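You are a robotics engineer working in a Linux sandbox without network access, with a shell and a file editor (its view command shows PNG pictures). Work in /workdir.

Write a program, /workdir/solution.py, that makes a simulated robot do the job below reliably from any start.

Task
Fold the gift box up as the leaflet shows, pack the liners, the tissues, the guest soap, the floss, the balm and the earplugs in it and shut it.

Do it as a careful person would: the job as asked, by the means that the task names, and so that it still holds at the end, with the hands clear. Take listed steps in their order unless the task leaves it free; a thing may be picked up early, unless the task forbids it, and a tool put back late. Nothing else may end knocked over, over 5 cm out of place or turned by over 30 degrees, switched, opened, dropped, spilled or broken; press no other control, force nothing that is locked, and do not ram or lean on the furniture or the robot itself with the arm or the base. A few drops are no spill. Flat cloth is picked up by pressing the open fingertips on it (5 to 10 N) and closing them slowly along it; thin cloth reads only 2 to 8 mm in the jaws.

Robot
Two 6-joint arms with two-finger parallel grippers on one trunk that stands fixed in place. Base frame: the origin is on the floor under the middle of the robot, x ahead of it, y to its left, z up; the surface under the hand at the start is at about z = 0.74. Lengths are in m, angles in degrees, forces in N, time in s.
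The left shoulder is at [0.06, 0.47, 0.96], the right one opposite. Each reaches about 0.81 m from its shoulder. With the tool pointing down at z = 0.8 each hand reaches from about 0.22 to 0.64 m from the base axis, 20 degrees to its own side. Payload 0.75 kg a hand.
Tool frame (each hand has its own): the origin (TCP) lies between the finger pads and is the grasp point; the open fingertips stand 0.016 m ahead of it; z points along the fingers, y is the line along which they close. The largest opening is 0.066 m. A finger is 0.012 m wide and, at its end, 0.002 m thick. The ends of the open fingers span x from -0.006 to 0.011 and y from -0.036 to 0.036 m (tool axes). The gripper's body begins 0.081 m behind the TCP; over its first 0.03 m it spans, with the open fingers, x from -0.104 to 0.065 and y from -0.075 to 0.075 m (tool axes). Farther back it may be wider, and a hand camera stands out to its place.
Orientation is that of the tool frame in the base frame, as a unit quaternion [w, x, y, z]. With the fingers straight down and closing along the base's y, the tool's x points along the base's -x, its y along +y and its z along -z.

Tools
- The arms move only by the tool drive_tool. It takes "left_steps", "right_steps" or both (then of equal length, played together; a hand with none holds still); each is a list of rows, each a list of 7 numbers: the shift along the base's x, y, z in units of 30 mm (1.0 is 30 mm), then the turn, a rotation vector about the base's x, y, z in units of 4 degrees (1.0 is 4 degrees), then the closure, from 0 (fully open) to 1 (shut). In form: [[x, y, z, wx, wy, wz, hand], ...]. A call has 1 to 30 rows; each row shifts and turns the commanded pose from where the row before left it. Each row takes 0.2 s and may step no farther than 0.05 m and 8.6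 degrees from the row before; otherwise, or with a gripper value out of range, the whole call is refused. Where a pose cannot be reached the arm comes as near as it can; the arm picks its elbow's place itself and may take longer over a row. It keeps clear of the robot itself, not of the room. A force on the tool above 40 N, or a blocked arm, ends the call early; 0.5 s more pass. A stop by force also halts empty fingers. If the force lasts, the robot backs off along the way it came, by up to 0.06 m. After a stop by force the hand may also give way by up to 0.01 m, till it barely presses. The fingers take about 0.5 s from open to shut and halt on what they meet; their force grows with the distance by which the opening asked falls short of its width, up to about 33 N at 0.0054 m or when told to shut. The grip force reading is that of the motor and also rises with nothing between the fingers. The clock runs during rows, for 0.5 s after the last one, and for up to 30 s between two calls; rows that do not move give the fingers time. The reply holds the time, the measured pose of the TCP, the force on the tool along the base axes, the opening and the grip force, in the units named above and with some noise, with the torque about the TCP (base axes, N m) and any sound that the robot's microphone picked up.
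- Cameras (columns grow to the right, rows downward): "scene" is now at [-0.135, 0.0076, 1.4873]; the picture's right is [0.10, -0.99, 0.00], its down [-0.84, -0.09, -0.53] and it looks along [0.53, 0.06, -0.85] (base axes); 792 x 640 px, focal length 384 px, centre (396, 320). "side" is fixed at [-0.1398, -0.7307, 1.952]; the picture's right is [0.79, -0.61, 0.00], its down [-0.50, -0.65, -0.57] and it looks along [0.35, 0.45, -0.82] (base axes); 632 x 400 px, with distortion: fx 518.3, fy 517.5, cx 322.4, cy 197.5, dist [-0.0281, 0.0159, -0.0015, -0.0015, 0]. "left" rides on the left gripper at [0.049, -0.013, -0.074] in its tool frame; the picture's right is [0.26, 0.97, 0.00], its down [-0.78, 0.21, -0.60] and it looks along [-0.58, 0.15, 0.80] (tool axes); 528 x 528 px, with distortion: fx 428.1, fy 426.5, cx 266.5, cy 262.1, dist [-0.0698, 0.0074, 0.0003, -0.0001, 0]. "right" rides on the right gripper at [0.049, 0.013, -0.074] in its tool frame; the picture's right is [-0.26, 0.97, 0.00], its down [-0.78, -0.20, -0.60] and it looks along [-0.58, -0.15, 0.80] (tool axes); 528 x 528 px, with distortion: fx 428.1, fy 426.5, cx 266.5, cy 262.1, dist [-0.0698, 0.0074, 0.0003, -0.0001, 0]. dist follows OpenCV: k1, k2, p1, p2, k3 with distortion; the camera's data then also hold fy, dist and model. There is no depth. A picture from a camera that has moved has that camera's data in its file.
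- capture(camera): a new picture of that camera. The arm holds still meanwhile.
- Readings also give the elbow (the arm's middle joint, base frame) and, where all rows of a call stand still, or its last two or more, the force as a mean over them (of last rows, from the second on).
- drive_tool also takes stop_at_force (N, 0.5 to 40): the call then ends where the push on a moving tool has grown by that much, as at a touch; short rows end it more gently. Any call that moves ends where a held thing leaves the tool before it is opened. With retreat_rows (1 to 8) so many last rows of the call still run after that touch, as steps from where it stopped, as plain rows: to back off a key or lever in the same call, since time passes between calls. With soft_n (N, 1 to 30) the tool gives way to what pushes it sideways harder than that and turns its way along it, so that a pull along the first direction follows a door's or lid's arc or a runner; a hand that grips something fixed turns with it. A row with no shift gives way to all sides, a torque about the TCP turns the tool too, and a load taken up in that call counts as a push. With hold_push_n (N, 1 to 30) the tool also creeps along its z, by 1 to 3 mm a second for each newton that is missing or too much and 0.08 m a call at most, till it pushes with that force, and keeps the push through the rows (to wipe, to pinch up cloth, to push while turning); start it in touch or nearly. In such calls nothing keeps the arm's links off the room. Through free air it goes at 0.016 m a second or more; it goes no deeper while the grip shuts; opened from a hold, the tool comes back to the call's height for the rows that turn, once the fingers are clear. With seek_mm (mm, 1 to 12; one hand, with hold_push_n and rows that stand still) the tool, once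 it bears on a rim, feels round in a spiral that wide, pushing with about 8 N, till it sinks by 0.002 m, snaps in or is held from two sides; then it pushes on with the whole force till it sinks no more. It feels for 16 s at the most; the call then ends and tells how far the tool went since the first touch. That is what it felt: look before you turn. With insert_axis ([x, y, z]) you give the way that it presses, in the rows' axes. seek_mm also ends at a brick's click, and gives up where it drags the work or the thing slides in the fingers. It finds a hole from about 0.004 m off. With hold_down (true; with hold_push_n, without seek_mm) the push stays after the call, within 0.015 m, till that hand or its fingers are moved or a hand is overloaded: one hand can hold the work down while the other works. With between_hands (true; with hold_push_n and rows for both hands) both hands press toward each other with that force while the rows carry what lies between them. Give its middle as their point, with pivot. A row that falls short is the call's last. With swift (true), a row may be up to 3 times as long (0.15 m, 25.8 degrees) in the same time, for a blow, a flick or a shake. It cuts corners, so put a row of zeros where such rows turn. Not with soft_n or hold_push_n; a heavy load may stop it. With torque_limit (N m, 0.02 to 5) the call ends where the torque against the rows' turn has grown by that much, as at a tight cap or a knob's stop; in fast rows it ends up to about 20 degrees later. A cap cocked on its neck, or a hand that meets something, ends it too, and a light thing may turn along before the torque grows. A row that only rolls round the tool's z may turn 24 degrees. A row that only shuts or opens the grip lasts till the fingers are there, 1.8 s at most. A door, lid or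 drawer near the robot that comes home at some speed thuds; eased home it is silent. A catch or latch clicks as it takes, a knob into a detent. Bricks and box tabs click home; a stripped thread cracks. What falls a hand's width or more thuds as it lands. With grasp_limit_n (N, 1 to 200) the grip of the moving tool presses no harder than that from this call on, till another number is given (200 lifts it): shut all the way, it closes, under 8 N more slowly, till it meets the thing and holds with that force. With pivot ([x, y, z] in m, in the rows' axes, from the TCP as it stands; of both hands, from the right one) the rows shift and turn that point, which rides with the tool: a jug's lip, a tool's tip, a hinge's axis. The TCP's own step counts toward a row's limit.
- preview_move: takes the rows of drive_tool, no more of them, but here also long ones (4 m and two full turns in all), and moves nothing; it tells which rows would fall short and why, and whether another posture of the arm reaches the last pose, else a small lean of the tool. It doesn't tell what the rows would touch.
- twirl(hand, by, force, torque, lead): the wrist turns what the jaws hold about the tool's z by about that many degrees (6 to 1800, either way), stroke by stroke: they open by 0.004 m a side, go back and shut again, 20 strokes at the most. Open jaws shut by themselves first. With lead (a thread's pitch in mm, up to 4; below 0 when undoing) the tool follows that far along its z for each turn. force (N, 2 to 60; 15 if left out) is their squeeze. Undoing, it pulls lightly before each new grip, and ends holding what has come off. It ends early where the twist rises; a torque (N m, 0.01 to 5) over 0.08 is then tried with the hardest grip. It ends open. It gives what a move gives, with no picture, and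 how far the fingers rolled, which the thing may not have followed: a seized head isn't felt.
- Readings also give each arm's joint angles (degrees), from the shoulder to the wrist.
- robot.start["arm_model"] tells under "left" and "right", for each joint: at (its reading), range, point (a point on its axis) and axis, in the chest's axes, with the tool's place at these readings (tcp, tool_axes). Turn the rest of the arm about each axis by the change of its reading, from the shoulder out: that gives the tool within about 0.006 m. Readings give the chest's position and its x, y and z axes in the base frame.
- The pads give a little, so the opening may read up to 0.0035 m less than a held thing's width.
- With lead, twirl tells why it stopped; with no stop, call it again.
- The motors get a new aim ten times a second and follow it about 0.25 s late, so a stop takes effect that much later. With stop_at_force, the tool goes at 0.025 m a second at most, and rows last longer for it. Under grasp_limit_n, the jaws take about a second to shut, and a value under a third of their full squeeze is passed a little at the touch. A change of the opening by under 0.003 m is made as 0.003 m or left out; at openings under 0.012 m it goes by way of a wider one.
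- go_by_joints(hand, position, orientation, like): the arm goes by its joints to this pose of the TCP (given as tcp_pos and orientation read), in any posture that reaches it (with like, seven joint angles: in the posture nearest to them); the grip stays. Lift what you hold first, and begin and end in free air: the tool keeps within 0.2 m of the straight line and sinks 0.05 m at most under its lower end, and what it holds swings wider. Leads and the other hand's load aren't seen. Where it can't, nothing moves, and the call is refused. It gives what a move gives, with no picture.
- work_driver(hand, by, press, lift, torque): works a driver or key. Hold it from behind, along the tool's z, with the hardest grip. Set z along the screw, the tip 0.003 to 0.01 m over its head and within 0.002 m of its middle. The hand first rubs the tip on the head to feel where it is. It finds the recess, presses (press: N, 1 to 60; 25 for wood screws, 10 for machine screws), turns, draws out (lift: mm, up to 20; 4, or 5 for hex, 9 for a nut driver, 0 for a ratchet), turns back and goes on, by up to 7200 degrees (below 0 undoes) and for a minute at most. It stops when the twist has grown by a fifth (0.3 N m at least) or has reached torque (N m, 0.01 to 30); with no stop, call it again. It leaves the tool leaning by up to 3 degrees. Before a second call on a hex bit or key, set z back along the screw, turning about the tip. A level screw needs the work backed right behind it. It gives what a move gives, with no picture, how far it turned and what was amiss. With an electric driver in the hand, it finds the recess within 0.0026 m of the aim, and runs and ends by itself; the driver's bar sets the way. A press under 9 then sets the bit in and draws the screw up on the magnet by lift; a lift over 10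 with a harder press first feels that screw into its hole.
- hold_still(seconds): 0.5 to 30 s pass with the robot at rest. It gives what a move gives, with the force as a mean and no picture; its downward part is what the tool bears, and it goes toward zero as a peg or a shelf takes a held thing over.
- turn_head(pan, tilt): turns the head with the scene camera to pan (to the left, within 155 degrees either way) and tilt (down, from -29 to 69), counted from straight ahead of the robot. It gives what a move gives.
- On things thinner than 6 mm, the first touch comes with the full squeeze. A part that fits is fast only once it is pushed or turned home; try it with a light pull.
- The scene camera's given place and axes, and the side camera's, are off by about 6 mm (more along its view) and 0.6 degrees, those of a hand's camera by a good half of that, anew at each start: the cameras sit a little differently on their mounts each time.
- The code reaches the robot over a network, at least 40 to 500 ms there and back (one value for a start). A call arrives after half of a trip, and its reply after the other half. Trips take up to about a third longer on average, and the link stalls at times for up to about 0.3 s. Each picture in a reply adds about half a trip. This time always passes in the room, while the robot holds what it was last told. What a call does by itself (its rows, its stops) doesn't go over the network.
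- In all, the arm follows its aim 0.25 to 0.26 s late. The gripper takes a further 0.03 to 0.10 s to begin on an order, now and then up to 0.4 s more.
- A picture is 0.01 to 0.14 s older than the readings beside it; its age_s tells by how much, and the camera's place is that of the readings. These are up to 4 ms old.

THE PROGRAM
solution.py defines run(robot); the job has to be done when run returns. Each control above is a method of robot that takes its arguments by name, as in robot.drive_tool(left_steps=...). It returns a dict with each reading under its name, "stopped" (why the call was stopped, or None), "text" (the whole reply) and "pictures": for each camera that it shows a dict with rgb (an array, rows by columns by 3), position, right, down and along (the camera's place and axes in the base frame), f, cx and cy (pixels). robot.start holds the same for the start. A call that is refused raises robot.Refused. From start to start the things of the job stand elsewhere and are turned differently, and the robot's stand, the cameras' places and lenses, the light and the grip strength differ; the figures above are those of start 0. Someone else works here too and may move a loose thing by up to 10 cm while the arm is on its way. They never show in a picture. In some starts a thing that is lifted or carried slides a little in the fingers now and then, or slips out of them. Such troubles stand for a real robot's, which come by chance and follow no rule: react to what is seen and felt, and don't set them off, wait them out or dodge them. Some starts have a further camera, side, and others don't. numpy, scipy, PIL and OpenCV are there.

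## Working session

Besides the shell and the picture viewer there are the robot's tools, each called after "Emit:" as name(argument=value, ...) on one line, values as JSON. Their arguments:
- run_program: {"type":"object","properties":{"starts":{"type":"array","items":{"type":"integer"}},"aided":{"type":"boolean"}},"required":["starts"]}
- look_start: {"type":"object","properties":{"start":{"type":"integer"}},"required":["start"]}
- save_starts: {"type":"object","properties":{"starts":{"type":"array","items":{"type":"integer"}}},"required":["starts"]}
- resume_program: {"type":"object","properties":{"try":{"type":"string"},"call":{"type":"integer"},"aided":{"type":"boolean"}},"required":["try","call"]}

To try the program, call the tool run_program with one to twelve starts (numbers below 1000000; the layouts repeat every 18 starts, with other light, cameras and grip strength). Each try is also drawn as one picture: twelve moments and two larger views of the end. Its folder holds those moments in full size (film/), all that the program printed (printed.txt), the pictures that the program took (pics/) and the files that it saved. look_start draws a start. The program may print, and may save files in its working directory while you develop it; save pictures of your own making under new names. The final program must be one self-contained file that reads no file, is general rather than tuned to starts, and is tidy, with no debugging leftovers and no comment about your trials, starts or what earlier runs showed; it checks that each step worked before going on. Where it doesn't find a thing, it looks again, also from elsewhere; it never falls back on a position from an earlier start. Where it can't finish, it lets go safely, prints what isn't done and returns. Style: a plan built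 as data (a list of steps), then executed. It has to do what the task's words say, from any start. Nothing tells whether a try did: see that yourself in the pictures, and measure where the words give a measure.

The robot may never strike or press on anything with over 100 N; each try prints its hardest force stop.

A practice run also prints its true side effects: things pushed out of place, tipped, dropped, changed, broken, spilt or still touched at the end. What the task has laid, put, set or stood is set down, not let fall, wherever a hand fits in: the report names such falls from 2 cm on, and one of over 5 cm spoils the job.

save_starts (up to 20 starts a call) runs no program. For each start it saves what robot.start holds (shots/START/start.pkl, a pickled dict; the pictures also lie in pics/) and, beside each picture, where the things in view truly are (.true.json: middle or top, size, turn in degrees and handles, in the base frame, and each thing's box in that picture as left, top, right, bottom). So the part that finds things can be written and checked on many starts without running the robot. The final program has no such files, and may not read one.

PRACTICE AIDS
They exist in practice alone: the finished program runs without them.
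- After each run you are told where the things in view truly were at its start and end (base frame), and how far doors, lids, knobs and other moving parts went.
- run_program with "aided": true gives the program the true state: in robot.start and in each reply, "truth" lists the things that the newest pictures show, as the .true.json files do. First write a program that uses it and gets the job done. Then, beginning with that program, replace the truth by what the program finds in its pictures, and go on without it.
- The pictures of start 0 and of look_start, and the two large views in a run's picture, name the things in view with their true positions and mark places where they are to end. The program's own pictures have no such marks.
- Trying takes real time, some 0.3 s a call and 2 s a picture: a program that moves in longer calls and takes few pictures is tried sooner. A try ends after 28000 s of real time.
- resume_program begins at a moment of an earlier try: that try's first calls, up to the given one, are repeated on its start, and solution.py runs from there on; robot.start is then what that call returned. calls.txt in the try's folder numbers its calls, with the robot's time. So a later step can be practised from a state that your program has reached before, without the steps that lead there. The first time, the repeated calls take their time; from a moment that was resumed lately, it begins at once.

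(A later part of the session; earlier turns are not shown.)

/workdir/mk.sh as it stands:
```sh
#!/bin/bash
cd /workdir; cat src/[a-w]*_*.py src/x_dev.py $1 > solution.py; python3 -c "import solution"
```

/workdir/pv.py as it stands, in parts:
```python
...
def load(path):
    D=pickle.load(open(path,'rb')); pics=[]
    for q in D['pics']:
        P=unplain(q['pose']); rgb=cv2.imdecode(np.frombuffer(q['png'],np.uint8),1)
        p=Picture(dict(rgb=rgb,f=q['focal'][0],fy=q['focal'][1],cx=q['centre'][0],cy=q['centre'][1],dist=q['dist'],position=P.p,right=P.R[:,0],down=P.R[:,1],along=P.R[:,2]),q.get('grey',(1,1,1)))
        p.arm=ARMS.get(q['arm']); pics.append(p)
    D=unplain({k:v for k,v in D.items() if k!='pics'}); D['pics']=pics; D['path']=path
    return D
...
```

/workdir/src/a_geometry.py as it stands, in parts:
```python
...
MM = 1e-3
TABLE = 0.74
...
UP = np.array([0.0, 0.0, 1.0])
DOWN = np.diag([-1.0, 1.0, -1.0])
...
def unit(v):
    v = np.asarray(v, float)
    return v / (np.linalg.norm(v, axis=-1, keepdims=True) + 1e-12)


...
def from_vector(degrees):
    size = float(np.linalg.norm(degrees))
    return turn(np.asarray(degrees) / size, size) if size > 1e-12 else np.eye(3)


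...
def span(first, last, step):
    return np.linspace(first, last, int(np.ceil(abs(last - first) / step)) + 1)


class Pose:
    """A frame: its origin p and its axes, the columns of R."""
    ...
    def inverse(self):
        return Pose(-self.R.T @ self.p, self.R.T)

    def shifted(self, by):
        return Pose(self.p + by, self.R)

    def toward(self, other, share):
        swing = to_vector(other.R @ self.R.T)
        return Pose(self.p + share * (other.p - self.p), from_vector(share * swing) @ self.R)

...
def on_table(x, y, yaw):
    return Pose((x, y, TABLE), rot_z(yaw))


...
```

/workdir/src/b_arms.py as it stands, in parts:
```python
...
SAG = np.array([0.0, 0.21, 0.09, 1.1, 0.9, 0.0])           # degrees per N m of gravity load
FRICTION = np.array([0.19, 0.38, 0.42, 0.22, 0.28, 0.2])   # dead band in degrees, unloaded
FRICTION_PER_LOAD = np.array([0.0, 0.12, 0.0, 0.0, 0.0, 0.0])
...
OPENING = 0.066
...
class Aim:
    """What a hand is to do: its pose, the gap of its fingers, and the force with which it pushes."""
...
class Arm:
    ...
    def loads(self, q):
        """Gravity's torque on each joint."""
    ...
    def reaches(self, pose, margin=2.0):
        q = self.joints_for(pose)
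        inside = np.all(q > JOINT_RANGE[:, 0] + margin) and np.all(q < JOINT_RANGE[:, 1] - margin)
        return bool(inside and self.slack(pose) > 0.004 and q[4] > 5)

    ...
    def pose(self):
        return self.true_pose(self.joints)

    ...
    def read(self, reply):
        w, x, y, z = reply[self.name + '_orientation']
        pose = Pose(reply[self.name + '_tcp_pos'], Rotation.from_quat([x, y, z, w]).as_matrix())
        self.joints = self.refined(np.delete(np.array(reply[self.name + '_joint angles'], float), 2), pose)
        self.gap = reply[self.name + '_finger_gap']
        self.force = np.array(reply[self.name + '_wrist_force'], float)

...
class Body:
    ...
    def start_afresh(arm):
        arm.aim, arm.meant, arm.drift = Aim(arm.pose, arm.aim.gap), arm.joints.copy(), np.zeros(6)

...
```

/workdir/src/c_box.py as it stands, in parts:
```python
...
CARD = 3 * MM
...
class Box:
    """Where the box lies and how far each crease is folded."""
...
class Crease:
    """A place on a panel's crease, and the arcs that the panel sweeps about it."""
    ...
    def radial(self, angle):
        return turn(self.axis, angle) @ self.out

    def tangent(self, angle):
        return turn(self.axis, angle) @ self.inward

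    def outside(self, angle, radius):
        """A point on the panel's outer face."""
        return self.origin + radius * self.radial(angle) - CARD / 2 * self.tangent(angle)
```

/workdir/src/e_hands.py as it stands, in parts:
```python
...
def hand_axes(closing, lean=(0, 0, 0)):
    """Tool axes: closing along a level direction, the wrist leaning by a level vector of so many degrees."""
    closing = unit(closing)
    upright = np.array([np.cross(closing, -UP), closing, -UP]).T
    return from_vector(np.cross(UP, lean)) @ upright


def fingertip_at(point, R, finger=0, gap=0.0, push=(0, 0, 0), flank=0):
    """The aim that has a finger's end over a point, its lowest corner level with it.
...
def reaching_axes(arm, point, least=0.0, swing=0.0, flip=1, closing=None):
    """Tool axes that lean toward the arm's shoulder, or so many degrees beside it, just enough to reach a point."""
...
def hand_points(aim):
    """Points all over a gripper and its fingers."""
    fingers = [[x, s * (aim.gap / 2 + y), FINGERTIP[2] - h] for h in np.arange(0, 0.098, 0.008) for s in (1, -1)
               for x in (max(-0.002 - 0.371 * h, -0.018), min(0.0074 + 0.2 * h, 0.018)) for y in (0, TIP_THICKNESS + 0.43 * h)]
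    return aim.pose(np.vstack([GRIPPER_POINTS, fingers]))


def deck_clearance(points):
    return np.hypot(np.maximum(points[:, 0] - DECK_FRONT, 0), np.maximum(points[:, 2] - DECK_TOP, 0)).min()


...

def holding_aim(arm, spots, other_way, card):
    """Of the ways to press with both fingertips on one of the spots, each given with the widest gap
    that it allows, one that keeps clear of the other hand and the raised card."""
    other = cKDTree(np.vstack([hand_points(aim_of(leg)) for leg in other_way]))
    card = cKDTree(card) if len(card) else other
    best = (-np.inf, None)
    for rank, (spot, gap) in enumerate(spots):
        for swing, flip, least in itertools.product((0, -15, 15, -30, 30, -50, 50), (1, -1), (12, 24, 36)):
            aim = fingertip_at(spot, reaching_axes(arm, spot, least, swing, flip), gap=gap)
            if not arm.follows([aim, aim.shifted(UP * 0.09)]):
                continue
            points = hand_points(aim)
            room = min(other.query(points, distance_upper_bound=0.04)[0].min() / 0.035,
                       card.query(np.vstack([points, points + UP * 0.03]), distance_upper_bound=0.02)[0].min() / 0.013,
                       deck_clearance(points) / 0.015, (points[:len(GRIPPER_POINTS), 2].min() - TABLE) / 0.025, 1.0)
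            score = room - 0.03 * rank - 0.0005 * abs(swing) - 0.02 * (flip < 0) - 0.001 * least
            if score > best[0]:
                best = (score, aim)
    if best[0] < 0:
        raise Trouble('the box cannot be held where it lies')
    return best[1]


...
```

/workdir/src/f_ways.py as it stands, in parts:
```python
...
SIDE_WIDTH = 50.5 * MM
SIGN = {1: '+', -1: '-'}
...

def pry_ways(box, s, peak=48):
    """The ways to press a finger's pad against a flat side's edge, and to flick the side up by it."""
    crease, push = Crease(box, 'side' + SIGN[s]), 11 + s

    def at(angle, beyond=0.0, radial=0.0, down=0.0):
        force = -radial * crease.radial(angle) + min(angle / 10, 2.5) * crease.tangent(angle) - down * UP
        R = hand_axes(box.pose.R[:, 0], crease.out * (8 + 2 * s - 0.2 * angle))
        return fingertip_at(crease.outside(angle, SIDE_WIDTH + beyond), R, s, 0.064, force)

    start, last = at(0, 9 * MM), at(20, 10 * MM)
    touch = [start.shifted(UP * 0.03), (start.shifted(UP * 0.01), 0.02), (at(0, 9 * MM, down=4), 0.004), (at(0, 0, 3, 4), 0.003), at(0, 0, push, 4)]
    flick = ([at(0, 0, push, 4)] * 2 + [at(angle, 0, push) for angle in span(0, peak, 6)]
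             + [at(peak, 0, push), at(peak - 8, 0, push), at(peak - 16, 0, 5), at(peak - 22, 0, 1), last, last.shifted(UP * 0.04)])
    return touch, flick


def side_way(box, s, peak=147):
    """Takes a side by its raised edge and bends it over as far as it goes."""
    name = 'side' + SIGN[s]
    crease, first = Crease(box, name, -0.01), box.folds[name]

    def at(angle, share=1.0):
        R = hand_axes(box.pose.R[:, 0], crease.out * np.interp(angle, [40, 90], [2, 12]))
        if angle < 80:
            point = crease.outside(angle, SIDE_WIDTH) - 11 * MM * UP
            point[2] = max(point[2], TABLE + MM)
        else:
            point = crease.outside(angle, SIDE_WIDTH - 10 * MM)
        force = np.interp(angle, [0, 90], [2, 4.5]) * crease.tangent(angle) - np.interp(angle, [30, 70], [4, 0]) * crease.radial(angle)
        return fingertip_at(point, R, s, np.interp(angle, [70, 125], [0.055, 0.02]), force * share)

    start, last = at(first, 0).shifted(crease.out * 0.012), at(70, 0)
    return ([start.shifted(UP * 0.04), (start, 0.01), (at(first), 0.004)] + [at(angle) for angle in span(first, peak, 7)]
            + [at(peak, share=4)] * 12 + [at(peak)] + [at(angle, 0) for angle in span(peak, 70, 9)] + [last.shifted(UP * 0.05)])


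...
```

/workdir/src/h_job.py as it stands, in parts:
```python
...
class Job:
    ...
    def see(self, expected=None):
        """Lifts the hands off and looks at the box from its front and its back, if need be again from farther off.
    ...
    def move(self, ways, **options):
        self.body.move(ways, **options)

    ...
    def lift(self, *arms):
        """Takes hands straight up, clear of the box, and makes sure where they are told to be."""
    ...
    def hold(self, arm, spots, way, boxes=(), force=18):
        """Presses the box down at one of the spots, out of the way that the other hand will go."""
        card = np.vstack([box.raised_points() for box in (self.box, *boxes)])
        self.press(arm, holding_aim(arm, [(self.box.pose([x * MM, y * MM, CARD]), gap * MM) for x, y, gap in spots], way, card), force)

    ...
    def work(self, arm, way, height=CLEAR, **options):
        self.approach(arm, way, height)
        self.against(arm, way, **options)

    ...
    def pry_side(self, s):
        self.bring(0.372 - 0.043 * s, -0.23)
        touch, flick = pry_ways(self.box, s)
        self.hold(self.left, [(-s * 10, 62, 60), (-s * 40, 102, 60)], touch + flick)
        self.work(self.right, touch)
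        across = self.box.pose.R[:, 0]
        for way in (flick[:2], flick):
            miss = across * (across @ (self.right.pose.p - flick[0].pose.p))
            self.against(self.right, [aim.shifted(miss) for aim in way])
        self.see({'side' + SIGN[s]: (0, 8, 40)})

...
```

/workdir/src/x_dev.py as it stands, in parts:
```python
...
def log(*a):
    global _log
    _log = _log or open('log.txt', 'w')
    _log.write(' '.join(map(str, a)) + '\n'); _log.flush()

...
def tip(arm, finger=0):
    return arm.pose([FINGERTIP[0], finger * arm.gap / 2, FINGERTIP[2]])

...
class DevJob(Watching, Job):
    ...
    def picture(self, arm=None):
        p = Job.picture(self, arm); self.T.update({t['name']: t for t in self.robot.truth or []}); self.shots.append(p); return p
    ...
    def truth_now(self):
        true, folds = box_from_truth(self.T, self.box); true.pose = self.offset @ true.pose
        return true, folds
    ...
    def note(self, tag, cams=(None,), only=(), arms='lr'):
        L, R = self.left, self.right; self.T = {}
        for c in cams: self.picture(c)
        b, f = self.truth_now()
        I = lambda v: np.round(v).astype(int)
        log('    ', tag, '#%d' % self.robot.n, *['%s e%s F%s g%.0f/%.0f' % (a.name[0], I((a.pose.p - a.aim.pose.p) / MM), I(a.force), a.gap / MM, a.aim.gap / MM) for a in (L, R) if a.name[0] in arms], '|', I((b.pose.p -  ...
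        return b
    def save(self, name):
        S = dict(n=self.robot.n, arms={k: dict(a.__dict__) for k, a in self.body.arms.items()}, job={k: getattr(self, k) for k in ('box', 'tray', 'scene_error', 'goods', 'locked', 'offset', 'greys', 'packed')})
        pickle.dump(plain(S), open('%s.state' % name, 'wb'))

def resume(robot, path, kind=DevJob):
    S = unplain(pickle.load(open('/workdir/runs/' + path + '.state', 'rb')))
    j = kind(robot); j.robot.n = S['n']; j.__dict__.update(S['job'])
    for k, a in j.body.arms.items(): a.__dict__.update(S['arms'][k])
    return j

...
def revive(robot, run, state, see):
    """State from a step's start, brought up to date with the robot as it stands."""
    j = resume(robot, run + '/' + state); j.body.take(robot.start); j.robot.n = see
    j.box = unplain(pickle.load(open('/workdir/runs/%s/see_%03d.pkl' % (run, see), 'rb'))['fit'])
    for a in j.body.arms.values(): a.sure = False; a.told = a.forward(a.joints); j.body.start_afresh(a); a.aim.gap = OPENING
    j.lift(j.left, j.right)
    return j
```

```bash
cd /workdir; python3 - <<'E'
s=open('src/f_ways.py').read()
a=s.index("def pry_ways"); b=s.index("def side_way")
s=s[:a]+'''def pry_ways(box, s, push=14, peak=48):
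    """The ways to set a finger on the table beside a flat side, to press its pad against the edge, and to flick the side up."""
    crease = Crease(box, 'side' + SIGN[s])

    def at(angle, beyond=0.0, radial=0.0, down=0.0):
        force = -radial * crease.radial(angle) + min(angle / 10, 2.5) * crease.tangent(angle) - down * UP
        R = hand_axes(box.pose.R[:, 0], crease.out * (8 + 2 * s - 0.2 * angle))
        return fingertip_at(crease.outside(angle, SIDE_WIDTH + beyond), R, s, 0.064, force)

    start, last = at(0, 7 * MM), at(20, 10 * MM)
    return ([start.shifted(UP * 0.03), (start.shifted(UP * 0.01), 0.02), (at(0, 7 * MM, down=3), 0.004)],
            [(at(0, 0, 4, 1), 0.004), at(0, 0, push, 1), at(0, 0, push, 1)],
            [at(angle, 0, push) for angle in span(0, peak, 6)[1:]]
            + [at(peak, 0, push - 4), at(peak - 8, 0, push - 6), at(peak - 16, 0, 5), at(peak - 22, 0, 1), last, last.shifted(UP * 0.04)])


'''+s[b:]
open('src/f_ways.py','w').write(s)
s=open('src/h_job.py').read()
a=s.index("        touch, flick = pry_ways"); b=s.index("        self.see({'side' + SIGN[s]: (0, 8, 40)})")
s=s[:a]+'''        arm, across = self.right, self.box.pose.R[:, 0]
        touch, press, flick = pry_ways(self.box, s)
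        self.hold(self.left, [(-s * 10, 62, 60), (-s * 40, 102, 60)], touch + flick)
        self.work(arm, touch)
        miss = UP * (arm.pose.p - arm.aim.pose.p)
        self.against(arm, shifted(press, miss))
        miss += across * np.clip(across @ (arm.pose.p - arm.aim.pose.p), -1.5 * MM, 1.5 * MM)
        self.against(arm, shifted(flick, miss))
'''+s[b:]
open('src/h_job.py','w').write(s)
s=open('src/e_hands.py').read()
s=s.replace('''def holding_aim(''','''def shifted(way, by):
    return [(leg[0].shifted(by), leg[1]) if isinstance(leg, tuple) else leg.shifted(by) for leg in way]


def holding_aim(''')
open('src/e_hands.py','w').write(s)
E
cat > exp.py <<'E'
def run(robot):
    j = resume(robot, '097_start20/a'); s = -1; R = j.right; j.see()
    def drag(goal, gap, force, lean):
        ways = {}; self = j
        for arm, along in ((self.left, 0.15), (self.right, -0.17)):
            spot = np.array([0, along, CARD]); start, end = self.box.pose(spot), goal(spot)
            Rm = reaching_axes(arm, max(start, end, key=lambda point: np.linalg.norm(point - arm.shoulder)), lean)
            self.press(arm, fingertip_at(start, Rm, gap=gap), force)
            ways[arm] = [fingertip_at(self.box.pose.toward(goal, share)(spot) - UP * MM, Rm, gap=gap, push=3 * unit(end - start) - force * UP) for share in (0.1, 0.4, 0.7, 1.0, 1.0)]
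        j.note('pressed'); self.move(ways, step=0.01); self.box = Box(goal, self.box.folds); b = j.note('drag %s %s %s' % (gap, force, lean)); j.box.pose = b.pose
        j.lift(j.left, j.right)
    drag(on_table(.375, -.22, -12), 0, 8, 6); drag(on_table(.415, -.23, 0), 0.02, 8, 12); drag(on_table(.375, -.22, -12), 0.02, 12, 6); drag(on_table(.415, -.23, 0), 0, 12, 18)
    j.see()
    old = j.against
    def against(arm, way, **o):
        old(arm, way, **o); log('   e', (arm.pose.p - arm.aim.pose.p) / MM, arm.force, j.box.pose.inverse()(tip(R, s)) / MM, j.left.force)
    j.against = against
    j.pry_side(-1); j.save('a')
E
./mk.sh exp.py; tail -1 runs/097_start20/calls.txt
```

```text
184 400.3 s drive_tool
```

Emit:
resume_program(try="097_start20", call=184, aided=true)

```text
start 20: the program crashed; ended at 454 s after 27 calls; force stops 1, the hardest at 40 N; side effects: care box inner is still touched; care box lid is still touched; picture: runs/098_start20/film.png
truly, at the start (base frame, m): gift box middle [0.41, -0.216, 0.741], turned 147.0 degrees; liners middle [0.449, 0.206, 0.757], turned -83.0 degrees; gift box inside top [0.409, -0.218, 0.743], turned 147.0 degrees; tissues middle [0.38, 0.119, 0.757], turned -79.0 degrees; guest soap middle [0.372, 0.197, 0.754], turned -87.0 degrees; floss middle [0.467, 0.051, 0.752], turned -178.0 degrees; balm middle [0.458, 0.128, 0.753], turned -163.0 degrees; earplugs middle [0.389, 0.042, 0.756], turned -81.0 degrees; gift box right side middle [0.304, -0.147, 0.741], turned to 0.0 degrees (shut 90.0, open 0.0); goods tray middle [0.419, 0.124, 0.746], turned -173.0 degrees; gift box right front ear middle [0.36, -0.061, 0.741], turned to -0.0 degrees (shut 90.0, open 0.0); gift box front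 wall middle [0.465, -0.131, 0.741], turned to -0.0 degrees (shut 90.0, open 0.0); gift box right back ear middle [0.249, -0.232, 0.741], turned to 0.0 degrees (shut 90.0, open 0.0); gift box wall top middle [0.481, -0.107, 0.741], turned to -0.0 degrees (shut 90.0, open 0.0); gift box inner wall middle [0.496, -0.084, 0.741], turned to -0.0 degrees (shut 90.0, open 0.0); gift box back wall middle [0.355, -0.302, 0.741], turned to -0.0 degrees (shut 90.0, open 0.0)
truly, at the end (base frame, m): gift box middle [0.408, -0.228, 0.742], turned 178.0 degrees; liners middle [0.449, 0.206, 0.757], turned -83.0 degrees; gift box inside top [0.408, -0.229, 0.743], turned 178.0 degrees; tissues middle [0.38, 0.119, 0.757], turned -79.0 degrees; guest soap middle [0.372, 0.197, 0.754], turned -87.0 degrees; floss middle [0.467, 0.051, 0.752], turned -178.0 degrees; balm middle [0.458, 0.128, 0.753], turned -163.0 degrees; earplugs middle [0.389, 0.042, 0.756], turned -81.0 degrees; gift box inner wall middle [0.414, -0.07, 0.741], turned to 0.2 degrees (shut 90.0, open 0.0); gift box wall top middle [0.413, -0.098, 0.741], turned to -0.1 degrees (shut 90.0, open 0.0); gift box lid middle [0.4, -0.426, 0.741], turned to 0.0 degrees (shut 90.0, open 0.0); gift box front wall middle [0.412, -0.126, 0.741], turned to 0.0 degrees (shut 90.0, open 0.0); gift box back wall middle [0.404, -0.329, 0.742], turned to -0.0 degrees (shut 90.0, open 0.0); gift box left front ear middle [0.521, -0.13, 0.766], turned to -9.0 degrees (shut 90.0, open 0.0); gift box left lid wing middle [0.516, -0.434, 0.742], turned to 0.8 degrees (shut 90.0, open 0.0); gift box lid flap middle [0.397, -0.518, 0.742], turned to 0.4 degrees (shut 90.0, open 0.0)
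truly, parts that move: gift box right side turns from 90 (shut) to 0 (open) degrees: 0 at the start, 0 to 12.9 on the way, 0 at the end; gift box right front ear turns from 90 (shut) to 0 (open) degrees: -0 at the start, -0 to 2.7 on the way, 0.9 at the end; gift box front wall turns from 90 (shut) to 0 (open) degrees: -0 at the start, -0.1 to 3.6 on the way, 0 at the end; gift box right back ear turns from 90 (shut) to 0 (open) degrees: 0 at the start, 0 to 0 on the way, 0 at the end; gift box wall top turns from 90 (shut) to 0 (open) degrees: -0 at the start, -0.1 to 0.6 on the way, -0.1 at the end; gift box inner wall turns from 90 (shut) to 0 (open) degrees: -0 at the start, -0 to 0.2 on the way, 0.2 at the end; gift box back wall turns from 90 (shut) to 0 (open) degrees: -0 at the start, -0.1 to -0 on the way, -0 at the end; gift box left back ear turns from 90 (shut) to 0 (open) degrees: -9.2 at the start, -9.2 to -9.2 on the way, -9.2 at the end
Traceback (most recent call last):
  File "solution.py", line 2115, in run
    drag(on_table(.375, -.22, -12), 0, 8, 6); drag(on_table(.415, -.23, 0), 0.02, 8, 12); drag(on_table(.375, -.22, -12), 0.02, 12, 6); drag(on_table(.415, -.23, 0), 0, 12, 18)
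                                                                                                                                        ~~~~^^^^^^^^^^^^^^^^^^^^^^^^^^^^^^^^^^^^
  File "solution.py", line 2113, in drag
    j.note('pressed'); self.move(ways, step=0.01); self.box = Box(goal, self.box.folds); b = j.note('drag %s %s %s' % (gap, force, lean)); j.box.pose = b.pose
                       ~~~~~~~~~^^^^^^^^^^^^^^^^^
  File "solution.py", line 2022, in move
    self.body.move(ways, **o)
    ~~~~~~~~~~~~~~^^^^^^^^^^^
  File "solution.py", line 333, in move
    stages = self.play(stages, options)
  File "solution.py", line 351, in play
    raise Trouble('an arm was stopped: ' + why)
<run_path>.Trouble: an arm was stopped: stopped in row 8 (right hand): the force on the tool passed its limit at 40 N (the readings are from after the stop); the commanded pose is now the measured one
```

```bash
cd /workdir; ./l1
```

```text
098_start20
 see #189 t408 q0.96 408,-226,3 
 pressed #192 l e[ 0 -1 2] F[-11 18 12] g0/0 r e[-1 -3 2] F[-3 -1 24] g0/0 | [ 1 -2] 0 fe+ -9 
 drag 0 8 6 #194 l e[2 2 2] F[-15 16 13] g0/0 r e[ 3 -1 3] F[11 -1 4] g0/0 | [20 -3] 8 fe+ -9 
 pressed #198 l e[ 0 -2 2] F[-9 12 11] g20/20 r e[-1 -2 3] F[-8 -1 24] g20/20 | [0 1] 0 wing+ 1 fe+ -9 
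 drag 0.02 8 12 #200 l e[2 1 2] F[-13 19 11] g20/20 r e[0 1 3] F[-13 0 17] g20/20 | [-1 4] -1 wing+ 1 fe+ -9 
 pressed #204 l e[ 0 -2 2] F[-2 2 13] g20/20 r e[-1 -2 2] F[-2 0 26] g20/20 | [0 0] 0 fe+ -9 wing+ 1 
 drag 0.02 12 6 #206 l e[-2 0 2] F[ 13 -17 3] g20/20 r e[3 0 3] F[12 1 5] g20/20 | [11 -2] 5 fe+ -9 
 pressed #210 l e[ 0 -2 2] F[-2 2 13] g0/0 r e[ 1 -1 3] F[-17 -1 26] g0/0 | [-2 2] 0 fe+ -9 wing+ 1 
 #211 drive_tool: stopped in row 8 (right hand): the force on the tool passed its limit at 40 N (the readings are from after the stop); the commanded pose is now the measured one
```

```bash
cd /workdir; cat > exp.py <<'E'
def run(robot):
    j = revive(robot, '098_start20', '../097_start20/a', 189); j.robot.n = 211; s = -1; R = j.right; j.see()
    rng = np.random.default_rng(0); data = []
    for k in range(16):
        ways = {}
        for a in (j.left, j.right):
            while True:
                aim = Aim(Pose((rng.uniform(.3, .45), -.2 + a.side * rng.uniform(.15, .3), rng.uniform(.88, 1.)), from_vector(rng.uniform(-25, 25, 3)) @ DOWN), OPENING)
                if a.reaches(aim.pose) and deck_clearance(hand_points(aim)) > .04: break
            ways[a] = [aim, aim]
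        q0 = {a: a.joints for a in ways}; j.move(ways)
        for a in ways: data.append((a.name, a.inverse(a.told), a.joints, a.loads(a.joints), a.drift, q0[a], a.force))
    pickle.dump(data, open('fr.pkl', 'wb'))
    j.see()
    old = j.against
    def against(arm, way, **o):
        old(arm, way, **o); log('   e', (arm.pose.p - arm.aim.pose.p) / MM, arm.force, j.box.pose.inverse()(tip(R, s)) / MM, j.left.force)
    j.against = against
    j.pry_side(-1); j.save('a')
E
./mk.sh exp.py; tail -1 runs/098_start20/calls.txt
```

```text
211 453.6 s drive_tool
```

Emit:
resume_program(try="098_start20", call=211, aided=true)

```text
start 20: the program ran to its end; ended at 537 s after 38 calls; force stops 1, the hardest at 40 N; side effects: none; picture: runs/099_start20/film.png
truly, at the start (base frame, m): gift box middle [0.41, -0.216, 0.741], turned 147.0 degrees; liners middle [0.449, 0.206, 0.757], turned -83.0 degrees; gift box inside top [0.409, -0.218, 0.743], turned 147.0 degrees; tissues middle [0.38, 0.119, 0.757], turned -79.0 degrees; guest soap middle [0.372, 0.197, 0.754], turned -87.0 degrees; floss middle [0.467, 0.051, 0.752], turned -178.0 degrees; balm middle [0.458, 0.128, 0.753], turned -163.0 degrees; earplugs middle [0.389, 0.042, 0.756], turned -81.0 degrees; gift box right side middle [0.304, -0.147, 0.741], turned to 0.0 degrees (shut 90.0, open 0.0); goods tray middle [0.419, 0.124, 0.746], turned -173.0 degrees; gift box right front ear middle [0.36, -0.061, 0.741], turned to -0.0 degrees (shut 90.0, open 0.0); gift box front wall middle [0.465, -0.131, 0.741], turned to -0.0 degrees (shut 90.0, open 0.0); gift box right back ear middle [0.249, -0.232, 0.741], turned to 0.0 degrees (shut 90.0, open 0.0); gift box wall top middle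 [0.481, -0.107, 0.741], turned to -0.0 degrees (shut 90.0, open 0.0); gift box inner wall middle [0.496, -0.084, 0.741], turned to -0.0 degrees (shut 90.0, open 0.0); gift box back wall middle [0.355, -0.302, 0.741], turned to -0.0 degrees (shut 90.0, open 0.0)
truly, at the end (base frame, m): gift box middle [0.41, -0.223, 0.742], turned 178.0 degrees; liners middle [0.449, 0.206, 0.757], turned -83.0 degrees; gift box inside top [0.41, -0.225, 0.743], turned 178.0 degrees; tissues middle [0.38, 0.119, 0.757], turned -79.0 degrees; guest soap middle [0.372, 0.197, 0.754], turned -87.0 degrees; floss middle [0.467, 0.051, 0.752], turned -178.0 degrees; balm middle [0.458, 0.128, 0.753], turned -163.0 degrees; earplugs middle [0.389, 0.042, 0.756], turned -81.0 degrees; gift box left back ear middle [0.516, -0.327, 0.766], turned to -9.1 degrees (shut 90.0, open 0.0); gift box inner wall middle [0.415, -0.065, 0.742], turned to 0.1 degrees (shut 90.0, open 0.0); gift box right front ear middle [0.287, -0.117, 0.742], turned to 1.0 degrees (shut 90.0, open 0.0); gift box wall top middle [0.414, -0.093, 0.742], turned to 0.5 degrees (shut 90.0, open 0.0); gift box left lid wing middle [0.52, -0.428, 0.742], turned to 0.8 degrees (shut 90.0, open 0.0); gift box front wall middle [0.414, -0.121, 0.742], turned to -0.0 degrees (shut 90.0, open 0.0); gift box lid middle [0.404, -0.421, 0.741], turned to 0.0 degrees (shut 90.0, open 0.0); gift box back wall middle [0.407, -0.325, 0.742], turned to -0.0 degrees (shut 90.0, open 0.0)
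truly, parts that move: gift box right side turns from 90 (shut) to 0 (open) degrees: 0 at the start, 0 to 0.1 on the way, 0 at the end; gift box right front ear turns from 90 (shut) to 0 (open) degrees: -0 at the start, -0 to 1 on the way, 1 at the end; gift box front wall turns from 90 (shut) to 0 (open) degrees: -0 at the start, -0 to -0 on the way, -0 at the end; gift box right back ear turns from 90 (shut) to 0 (open) degrees: 0 at the start, 0 to 0.1 on the way, 0.1 at the end; gift box wall top turns from 90 (shut) to 0 (open) degrees: -0 at the start, -0.1 to 0.6 on the way, 0.5 at the end; gift box inner wall turns from 90 (shut) to 0 (open) degrees: -0 at the start, -0 to 0.2 on the way, 0.1 at the end; gift box back wall turns from 90 (shut) to 0 (open) degrees: -0 at the start, -0.1 to -0 on the way, -0 at the end; gift box left front ear turns from 90 (shut) to 0 (open) degrees: -9 at the start, -9 to -9 on the way, -9 at the end
```

```bash
cd /workdir; ./l1; cat > t47.py <<'E'
exec(open('pv.py').read()); np.set_printoptions(precision=2)
D=pickle.load(open(sys.argv[1],'rb'))
for n in('left','right'):
    d=[x for x in D if x[0]==n]; cmd,q,load,drift,q0=[np.array([x[k] for x in d]) for k in range(1,6)]
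    lag=cmd-q+SAG*load; band=FRICTION+FRICTION_PER_LOAD*np.abs(load)
    for k in range(6):
        ok=np.abs(q-q0)[:,k]>2; A=np.c_[drift[ok,k]*band[ok,k],np.ones(ok.sum())]; x=np.linalg.lstsq(A,lag[ok,k],rcond=None)[0]
        print(n,k,'scale %.2f bias %.2f band %.2f res %.2f n %d'%(*x,band[:,k].mean(),np.std(A@x-lag[ok,k]),ok.sum()), 'load %.1f..%.1f'%(load[:,k].min(),load[:,k].max()))
E
python3 t47.py runs/099_start20/fr.pkl
```

```text
099_start20
 see #215 t461 q0.96 410,-221,-3 
 see #235 t505 q0.95 410,-221,-3 
 e [-1.4 -0.9 1.4] [-1.2 0.6 17.7] [-161.3 -1.1 1.5] [-1.6 3. 18. ]
 e [ 2.6 -2.1 0.4] [-11.3 -0.7 5.7] [-150.3 -1.9 2. ] [11.5 -1.1 19.9]
 e [0.3 0.6 1.7] [ 0.8 0.5 -6.3] [-158.1 0.5 63.9] [ 1.1 -1.2 18.8]
 see #246 t536 q0.96 410,-220,-2 side- 1
left 0 scale 0.95 bias -0.05 band 0.19 res 0.06 n 15 load 0.0..0.0
left 1 scale 0.99 bias -0.03 band 1.29 res 0.17 n 14 load 6.4..8.6
left 2 scale 0.88 bias -0.00 band 0.42 res 0.35 n 16 load 3.1..3.5
left 3 scale 0.50 bias 0.08 band 0.22 res 0.13 n 15 load -0.3..0.3
left 4 scale 0.68 bias -0.00 band 0.28 res 0.28 n 14 load -0.2..0.2
left 5 scale 0.82 bias -0.13 band 0.20 res 0.13 n 14 load -0.0..0.0
right 0 scale 1.13 bias -0.06 band 0.19 res 0.13 n 15 load 0.0..0.0
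right 1 scale 0.97 bias -0.05 band 0.89 res 0.17 n 15 load 2.2..6.5
right 2 scale 0.87 bias -0.01 band 0.42 res 0.14 n 15 load 2.6..3.5
right 3 scale 0.50 bias 0.03 band 0.22 res 0.19 n 15 load -0.2..0.3
right 4 scale 0.66 bias -0.13 band 0.28 res 0.24 n 16 load -0.3..0.3
right 5 scale 1.83 bias 0.00 band 0.20 res 0.24 n 16 load -0.0..0.0
```

```bash
cd /workdir; cat > exp.py <<'E'
def run(robot):
    j = resume(robot, '099_start20/a'); s = -1; R = j.right; box = j.box
    touch, press, flick = pry_ways(box, s)
    j.hold(j.left, [(-s * 10, 62, 60), (-s * 40, 102, 60)], touch + flick)
    crease = Crease(box, 'side-'); across = box.pose.R[:, 0]
    for lean, push, down, gap in ((6, 14, 1, .064), (6, 14, 4, .064), (13, 14, 1, .064), (0, 14, 1, .064), (-6, 14, 1, .064), (6, 20, 1, .064), (13, 20, 3, .064), (6, 14, 1, .03)):
        def at(angle, beyond=0.0, radial=0.0, down=0.0):
            force = -radial * crease.radial(angle) + min(angle / 10, 2.5) * crease.tangent(angle) - down * UP
            return fingertip_at(crease.outside(angle, SIDE_WIDTH + beyond), hand_axes(across, crease.out * (lean - 0.2 * angle)), s, gap, force)
        def note(t):
            j.T = {}; j.picture(); b, f = j.truth_now()
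            return '%s tip%s F%s side %.1f' % (t, b.pose.inverse()(tip(R, s))[[0, 2]] / MM, np.round(R.force), f.get('side-', np.nan))
        try:
            start = at(0, 7 * MM); j.work(R, [start.shifted(UP * 0.02), (start.shifted(UP * 0.01), 0.02), (at(0, 7 * MM, down=3), 0.004)], TABLE)
            miss = UP * (R.pose.p - R.aim.pose.p); z = miss[2] / MM
            j.against(R, shifted([(at(0, 0, 4, down), 0.004), at(0, 0, push, down), at(0, 0, push, down)], miss)); a = note('press')
            miss += across * np.clip(across @ (R.pose.p - R.aim.pose.p), -1.5 * MM, 1.5 * MM)
            j.against(R, shifted([at(5, 0, push), at(9, 0, push)], miss)); b = note('up')
            log(lean, push, down, gap, 'z %.1f' % z, a, b)
            j.against(R, [at(4, 0, 2), at(4, 8 * MM), at(4, 8 * MM).shifted(UP * .02)])
        except Trouble as e:
            log(lean, push, down, 'stop'); j.body.start_afresh(R); j.lift(R)
    j.see(); j.save('a')
E
./mk.sh exp.py; tail -1 runs/099_start20/calls.txt
```

```text
249 537.0 s capture
```

Emit:
resume_program(try="099_start20", call=246, aided=true)

```text
start 20: the program ran to its end; ended at 623 s after 63 calls; force stops 1, the hardest at 40 N; side effects: none; picture: runs/100_start20/film.png
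truly, at the start (base frame, m): gift box middle [0.41, -0.216, 0.741], turned 147.0 degrees; liners middle [0.449, 0.206, 0.757], turned -83.0 degrees; gift box inside top [0.409, -0.218, 0.743], turned 147.0 degrees; tissues middle [0.38, 0.119, 0.757], turned -79.0 degrees; guest soap middle [0.372, 0.197, 0.754], turned -87.0 degrees; floss middle [0.467, 0.051, 0.752], turned -178.0 degrees; balm middle [0.458, 0.128, 0.753], turned -163.0 degrees; earplugs middle [0.389, 0.042, 0.756], turned -81.0 degrees; gift box right side middle [0.304, -0.147, 0.741], turned to 0.0 degrees (shut 90.0, open 0.0); goods tray middle [0.419, 0.124, 0.746], turned -173.0 degrees; gift box right front ear middle [0.36, -0.061, 0.741], turned to -0.0 degrees (shut 90.0, open 0.0); gift box front wall middle [0.465, -0.131, 0.741], turned to -0.0 degrees (shut 90.0, open 0.0); gift box right back ear middle [0.249, -0.232, 0.741], turned to 0.0 degrees (shut 90.0, open 0.0); gift box wall top middle [0.481, -0.107, 0.741], turned to -0.0 degrees (shut 90.0, open 0.0); gift box inner wall middle [0.496, -0.084, 0.741], turned to -0.0 degrees (shut 90.0, open 0.0); gift box back wall middle [0.355, -0.302, 0.741], turned to -0.0 degrees (shut 90.0, open 0.0)
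truly, at the end (base frame, m): gift box middle [0.413, -0.224, 0.742], turned -179.0 degrees; liners middle [0.449, 0.206, 0.757], turned -83.0 degrees; gift box inside top [0.413, -0.225, 0.743], turned -179.0 degrees; tissues middle [0.38, 0.119, 0.757], turned -79.0 degrees; guest soap middle [0.372, 0.197, 0.754], turned -87.0 degrees; floss middle [0.467, 0.051, 0.752], turned -178.0 degrees; balm middle [0.458, 0.128, 0.753], turned -163.0 degrees; earplugs middle [0.389, 0.042, 0.756], turned -81.0 degrees; gift box left back ear middle [0.525, -0.322, 0.766], turned to -9.1 degrees (shut 90.0, open 0.0); gift box inner wall middle [0.41, -0.066, 0.742], turned to 0.1 degrees (shut 90.0, open 0.0); gift box wall top middle [0.411, -0.093, 0.742], turned to 0.5 degrees (shut 90.0, open 0.0); gift box right front ear middle [0.285, -0.124, 0.742], turned to 0.9 degrees (shut 90.0, open 0.0); gift box lid middle [0.417, -0.422, 0.741], turned to 0.0 degrees (shut 90.0, open 0.0); gift box left lid wing middle [0.533, -0.423, 0.742], turned to 0.7 degrees (shut 90.0, open 0.0); gift box back wall middle [0.415, -0.325, 0.742], turned to -0.0 degrees (shut 90.0, open 0.0); gift box front wall middle [0.411, -0.122, 0.741], turned to 0.0 degrees (shut 90.0, open 0.0)
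truly, parts that move: gift box right side turns from 90 (shut) to 0 (open) degrees: 0 at the start, 0 to 8.4 on the way, 0.6 at the end; gift box right front ear turns from 90 (shut) to 0 (open) degrees: -0 at the start, -0 to 1 on the way, 0.9 at the end; gift box front wall turns from 90 (shut) to 0 (open) degrees: -0 at the start, -0 to 0.4 on the way, 0 at the end; gift box right back ear turns from 90 (shut) to 0 (open) degrees: 0 at the start, 0 to 0.1 on the way, 0.1 at the end; gift box wall top turns from 90 (shut) to 0 (open) degrees: -0 at the start, -0.1 to 0.5 on the way, 0.5 at the end; gift box inner wall turns from 90 (shut) to 0 (open) degrees: -0 at the start, -0 to 0.2 on the way, 0.1 at the end; gift box back wall turns from 90 (shut) to 0 (open) degrees: -0 at the start, -0.8 to 0.1 on the way, -0 at the end; gift box lid turns from 90 (shut) to 0 (open) degrees: 0 at the start, 0 to 0.1 on the way, 0 at the end
```

```bash
cd /workdir; ./l1
```

```text
100_start20
6 14 1 0.064 z 1.4 press tip[-151.3 2.1] F[-13. -4. 3.] side -0.0 up tip[-151. 8.1] F[-11. -2. -8.] side 6.3
6 14 4 0.064 z 1.4 press tip[-151.5 1.8] F[-9. -1. 3.] side 0.4 up tip[-151.2 8.7] F[-10. -2. -9.] side 8.4
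13 14 1 0.064 z 1.8 press tip[-151.4 3.5] F[-9. 0. 5.] side 0.7 up tip[-144.2 14.9] F[-2. -0. -7.] side 0.3
0 14 1 0.064 z 4.1 press tip[-141.8 9. ] F[-0. 1. -6.] side 0.3 up tip[-140.2 15.1] F[-2. 0. -7.] side 0.3
 F#277 r[-13 -12 34]
-6 14 1 0.064 z 10.6 press tip[-141. 15.3] F[-0. -0. -6.] side 0.3 up tip[-139. 22.8] F[-2. 1. -7.] side 0.3
6 20 1 0.064 z 1.1 press tip[-151. 2.6] F[-18. -8. 4.] side -0.0 up tip[-151.2 6.8] F[-15. -2. -9.] side 5.2
13 20 3 0.064 z 1.5 press tip[-151.5 2.4] F[-13. -6. 4.] side 1.0 up tip[-151.1 9. ] F[-11. -2. -11.] side 8.4
6 14 1 0.03 z 1.1 press tip[-151.7 3.4] F[-9. -6. 4.] side 0.0 up tip[-150.8 10.4] F[ -8. -1. -10.] side 7.2
 see #309 t622 q0.94 413,-221,1 fe+ -14
```

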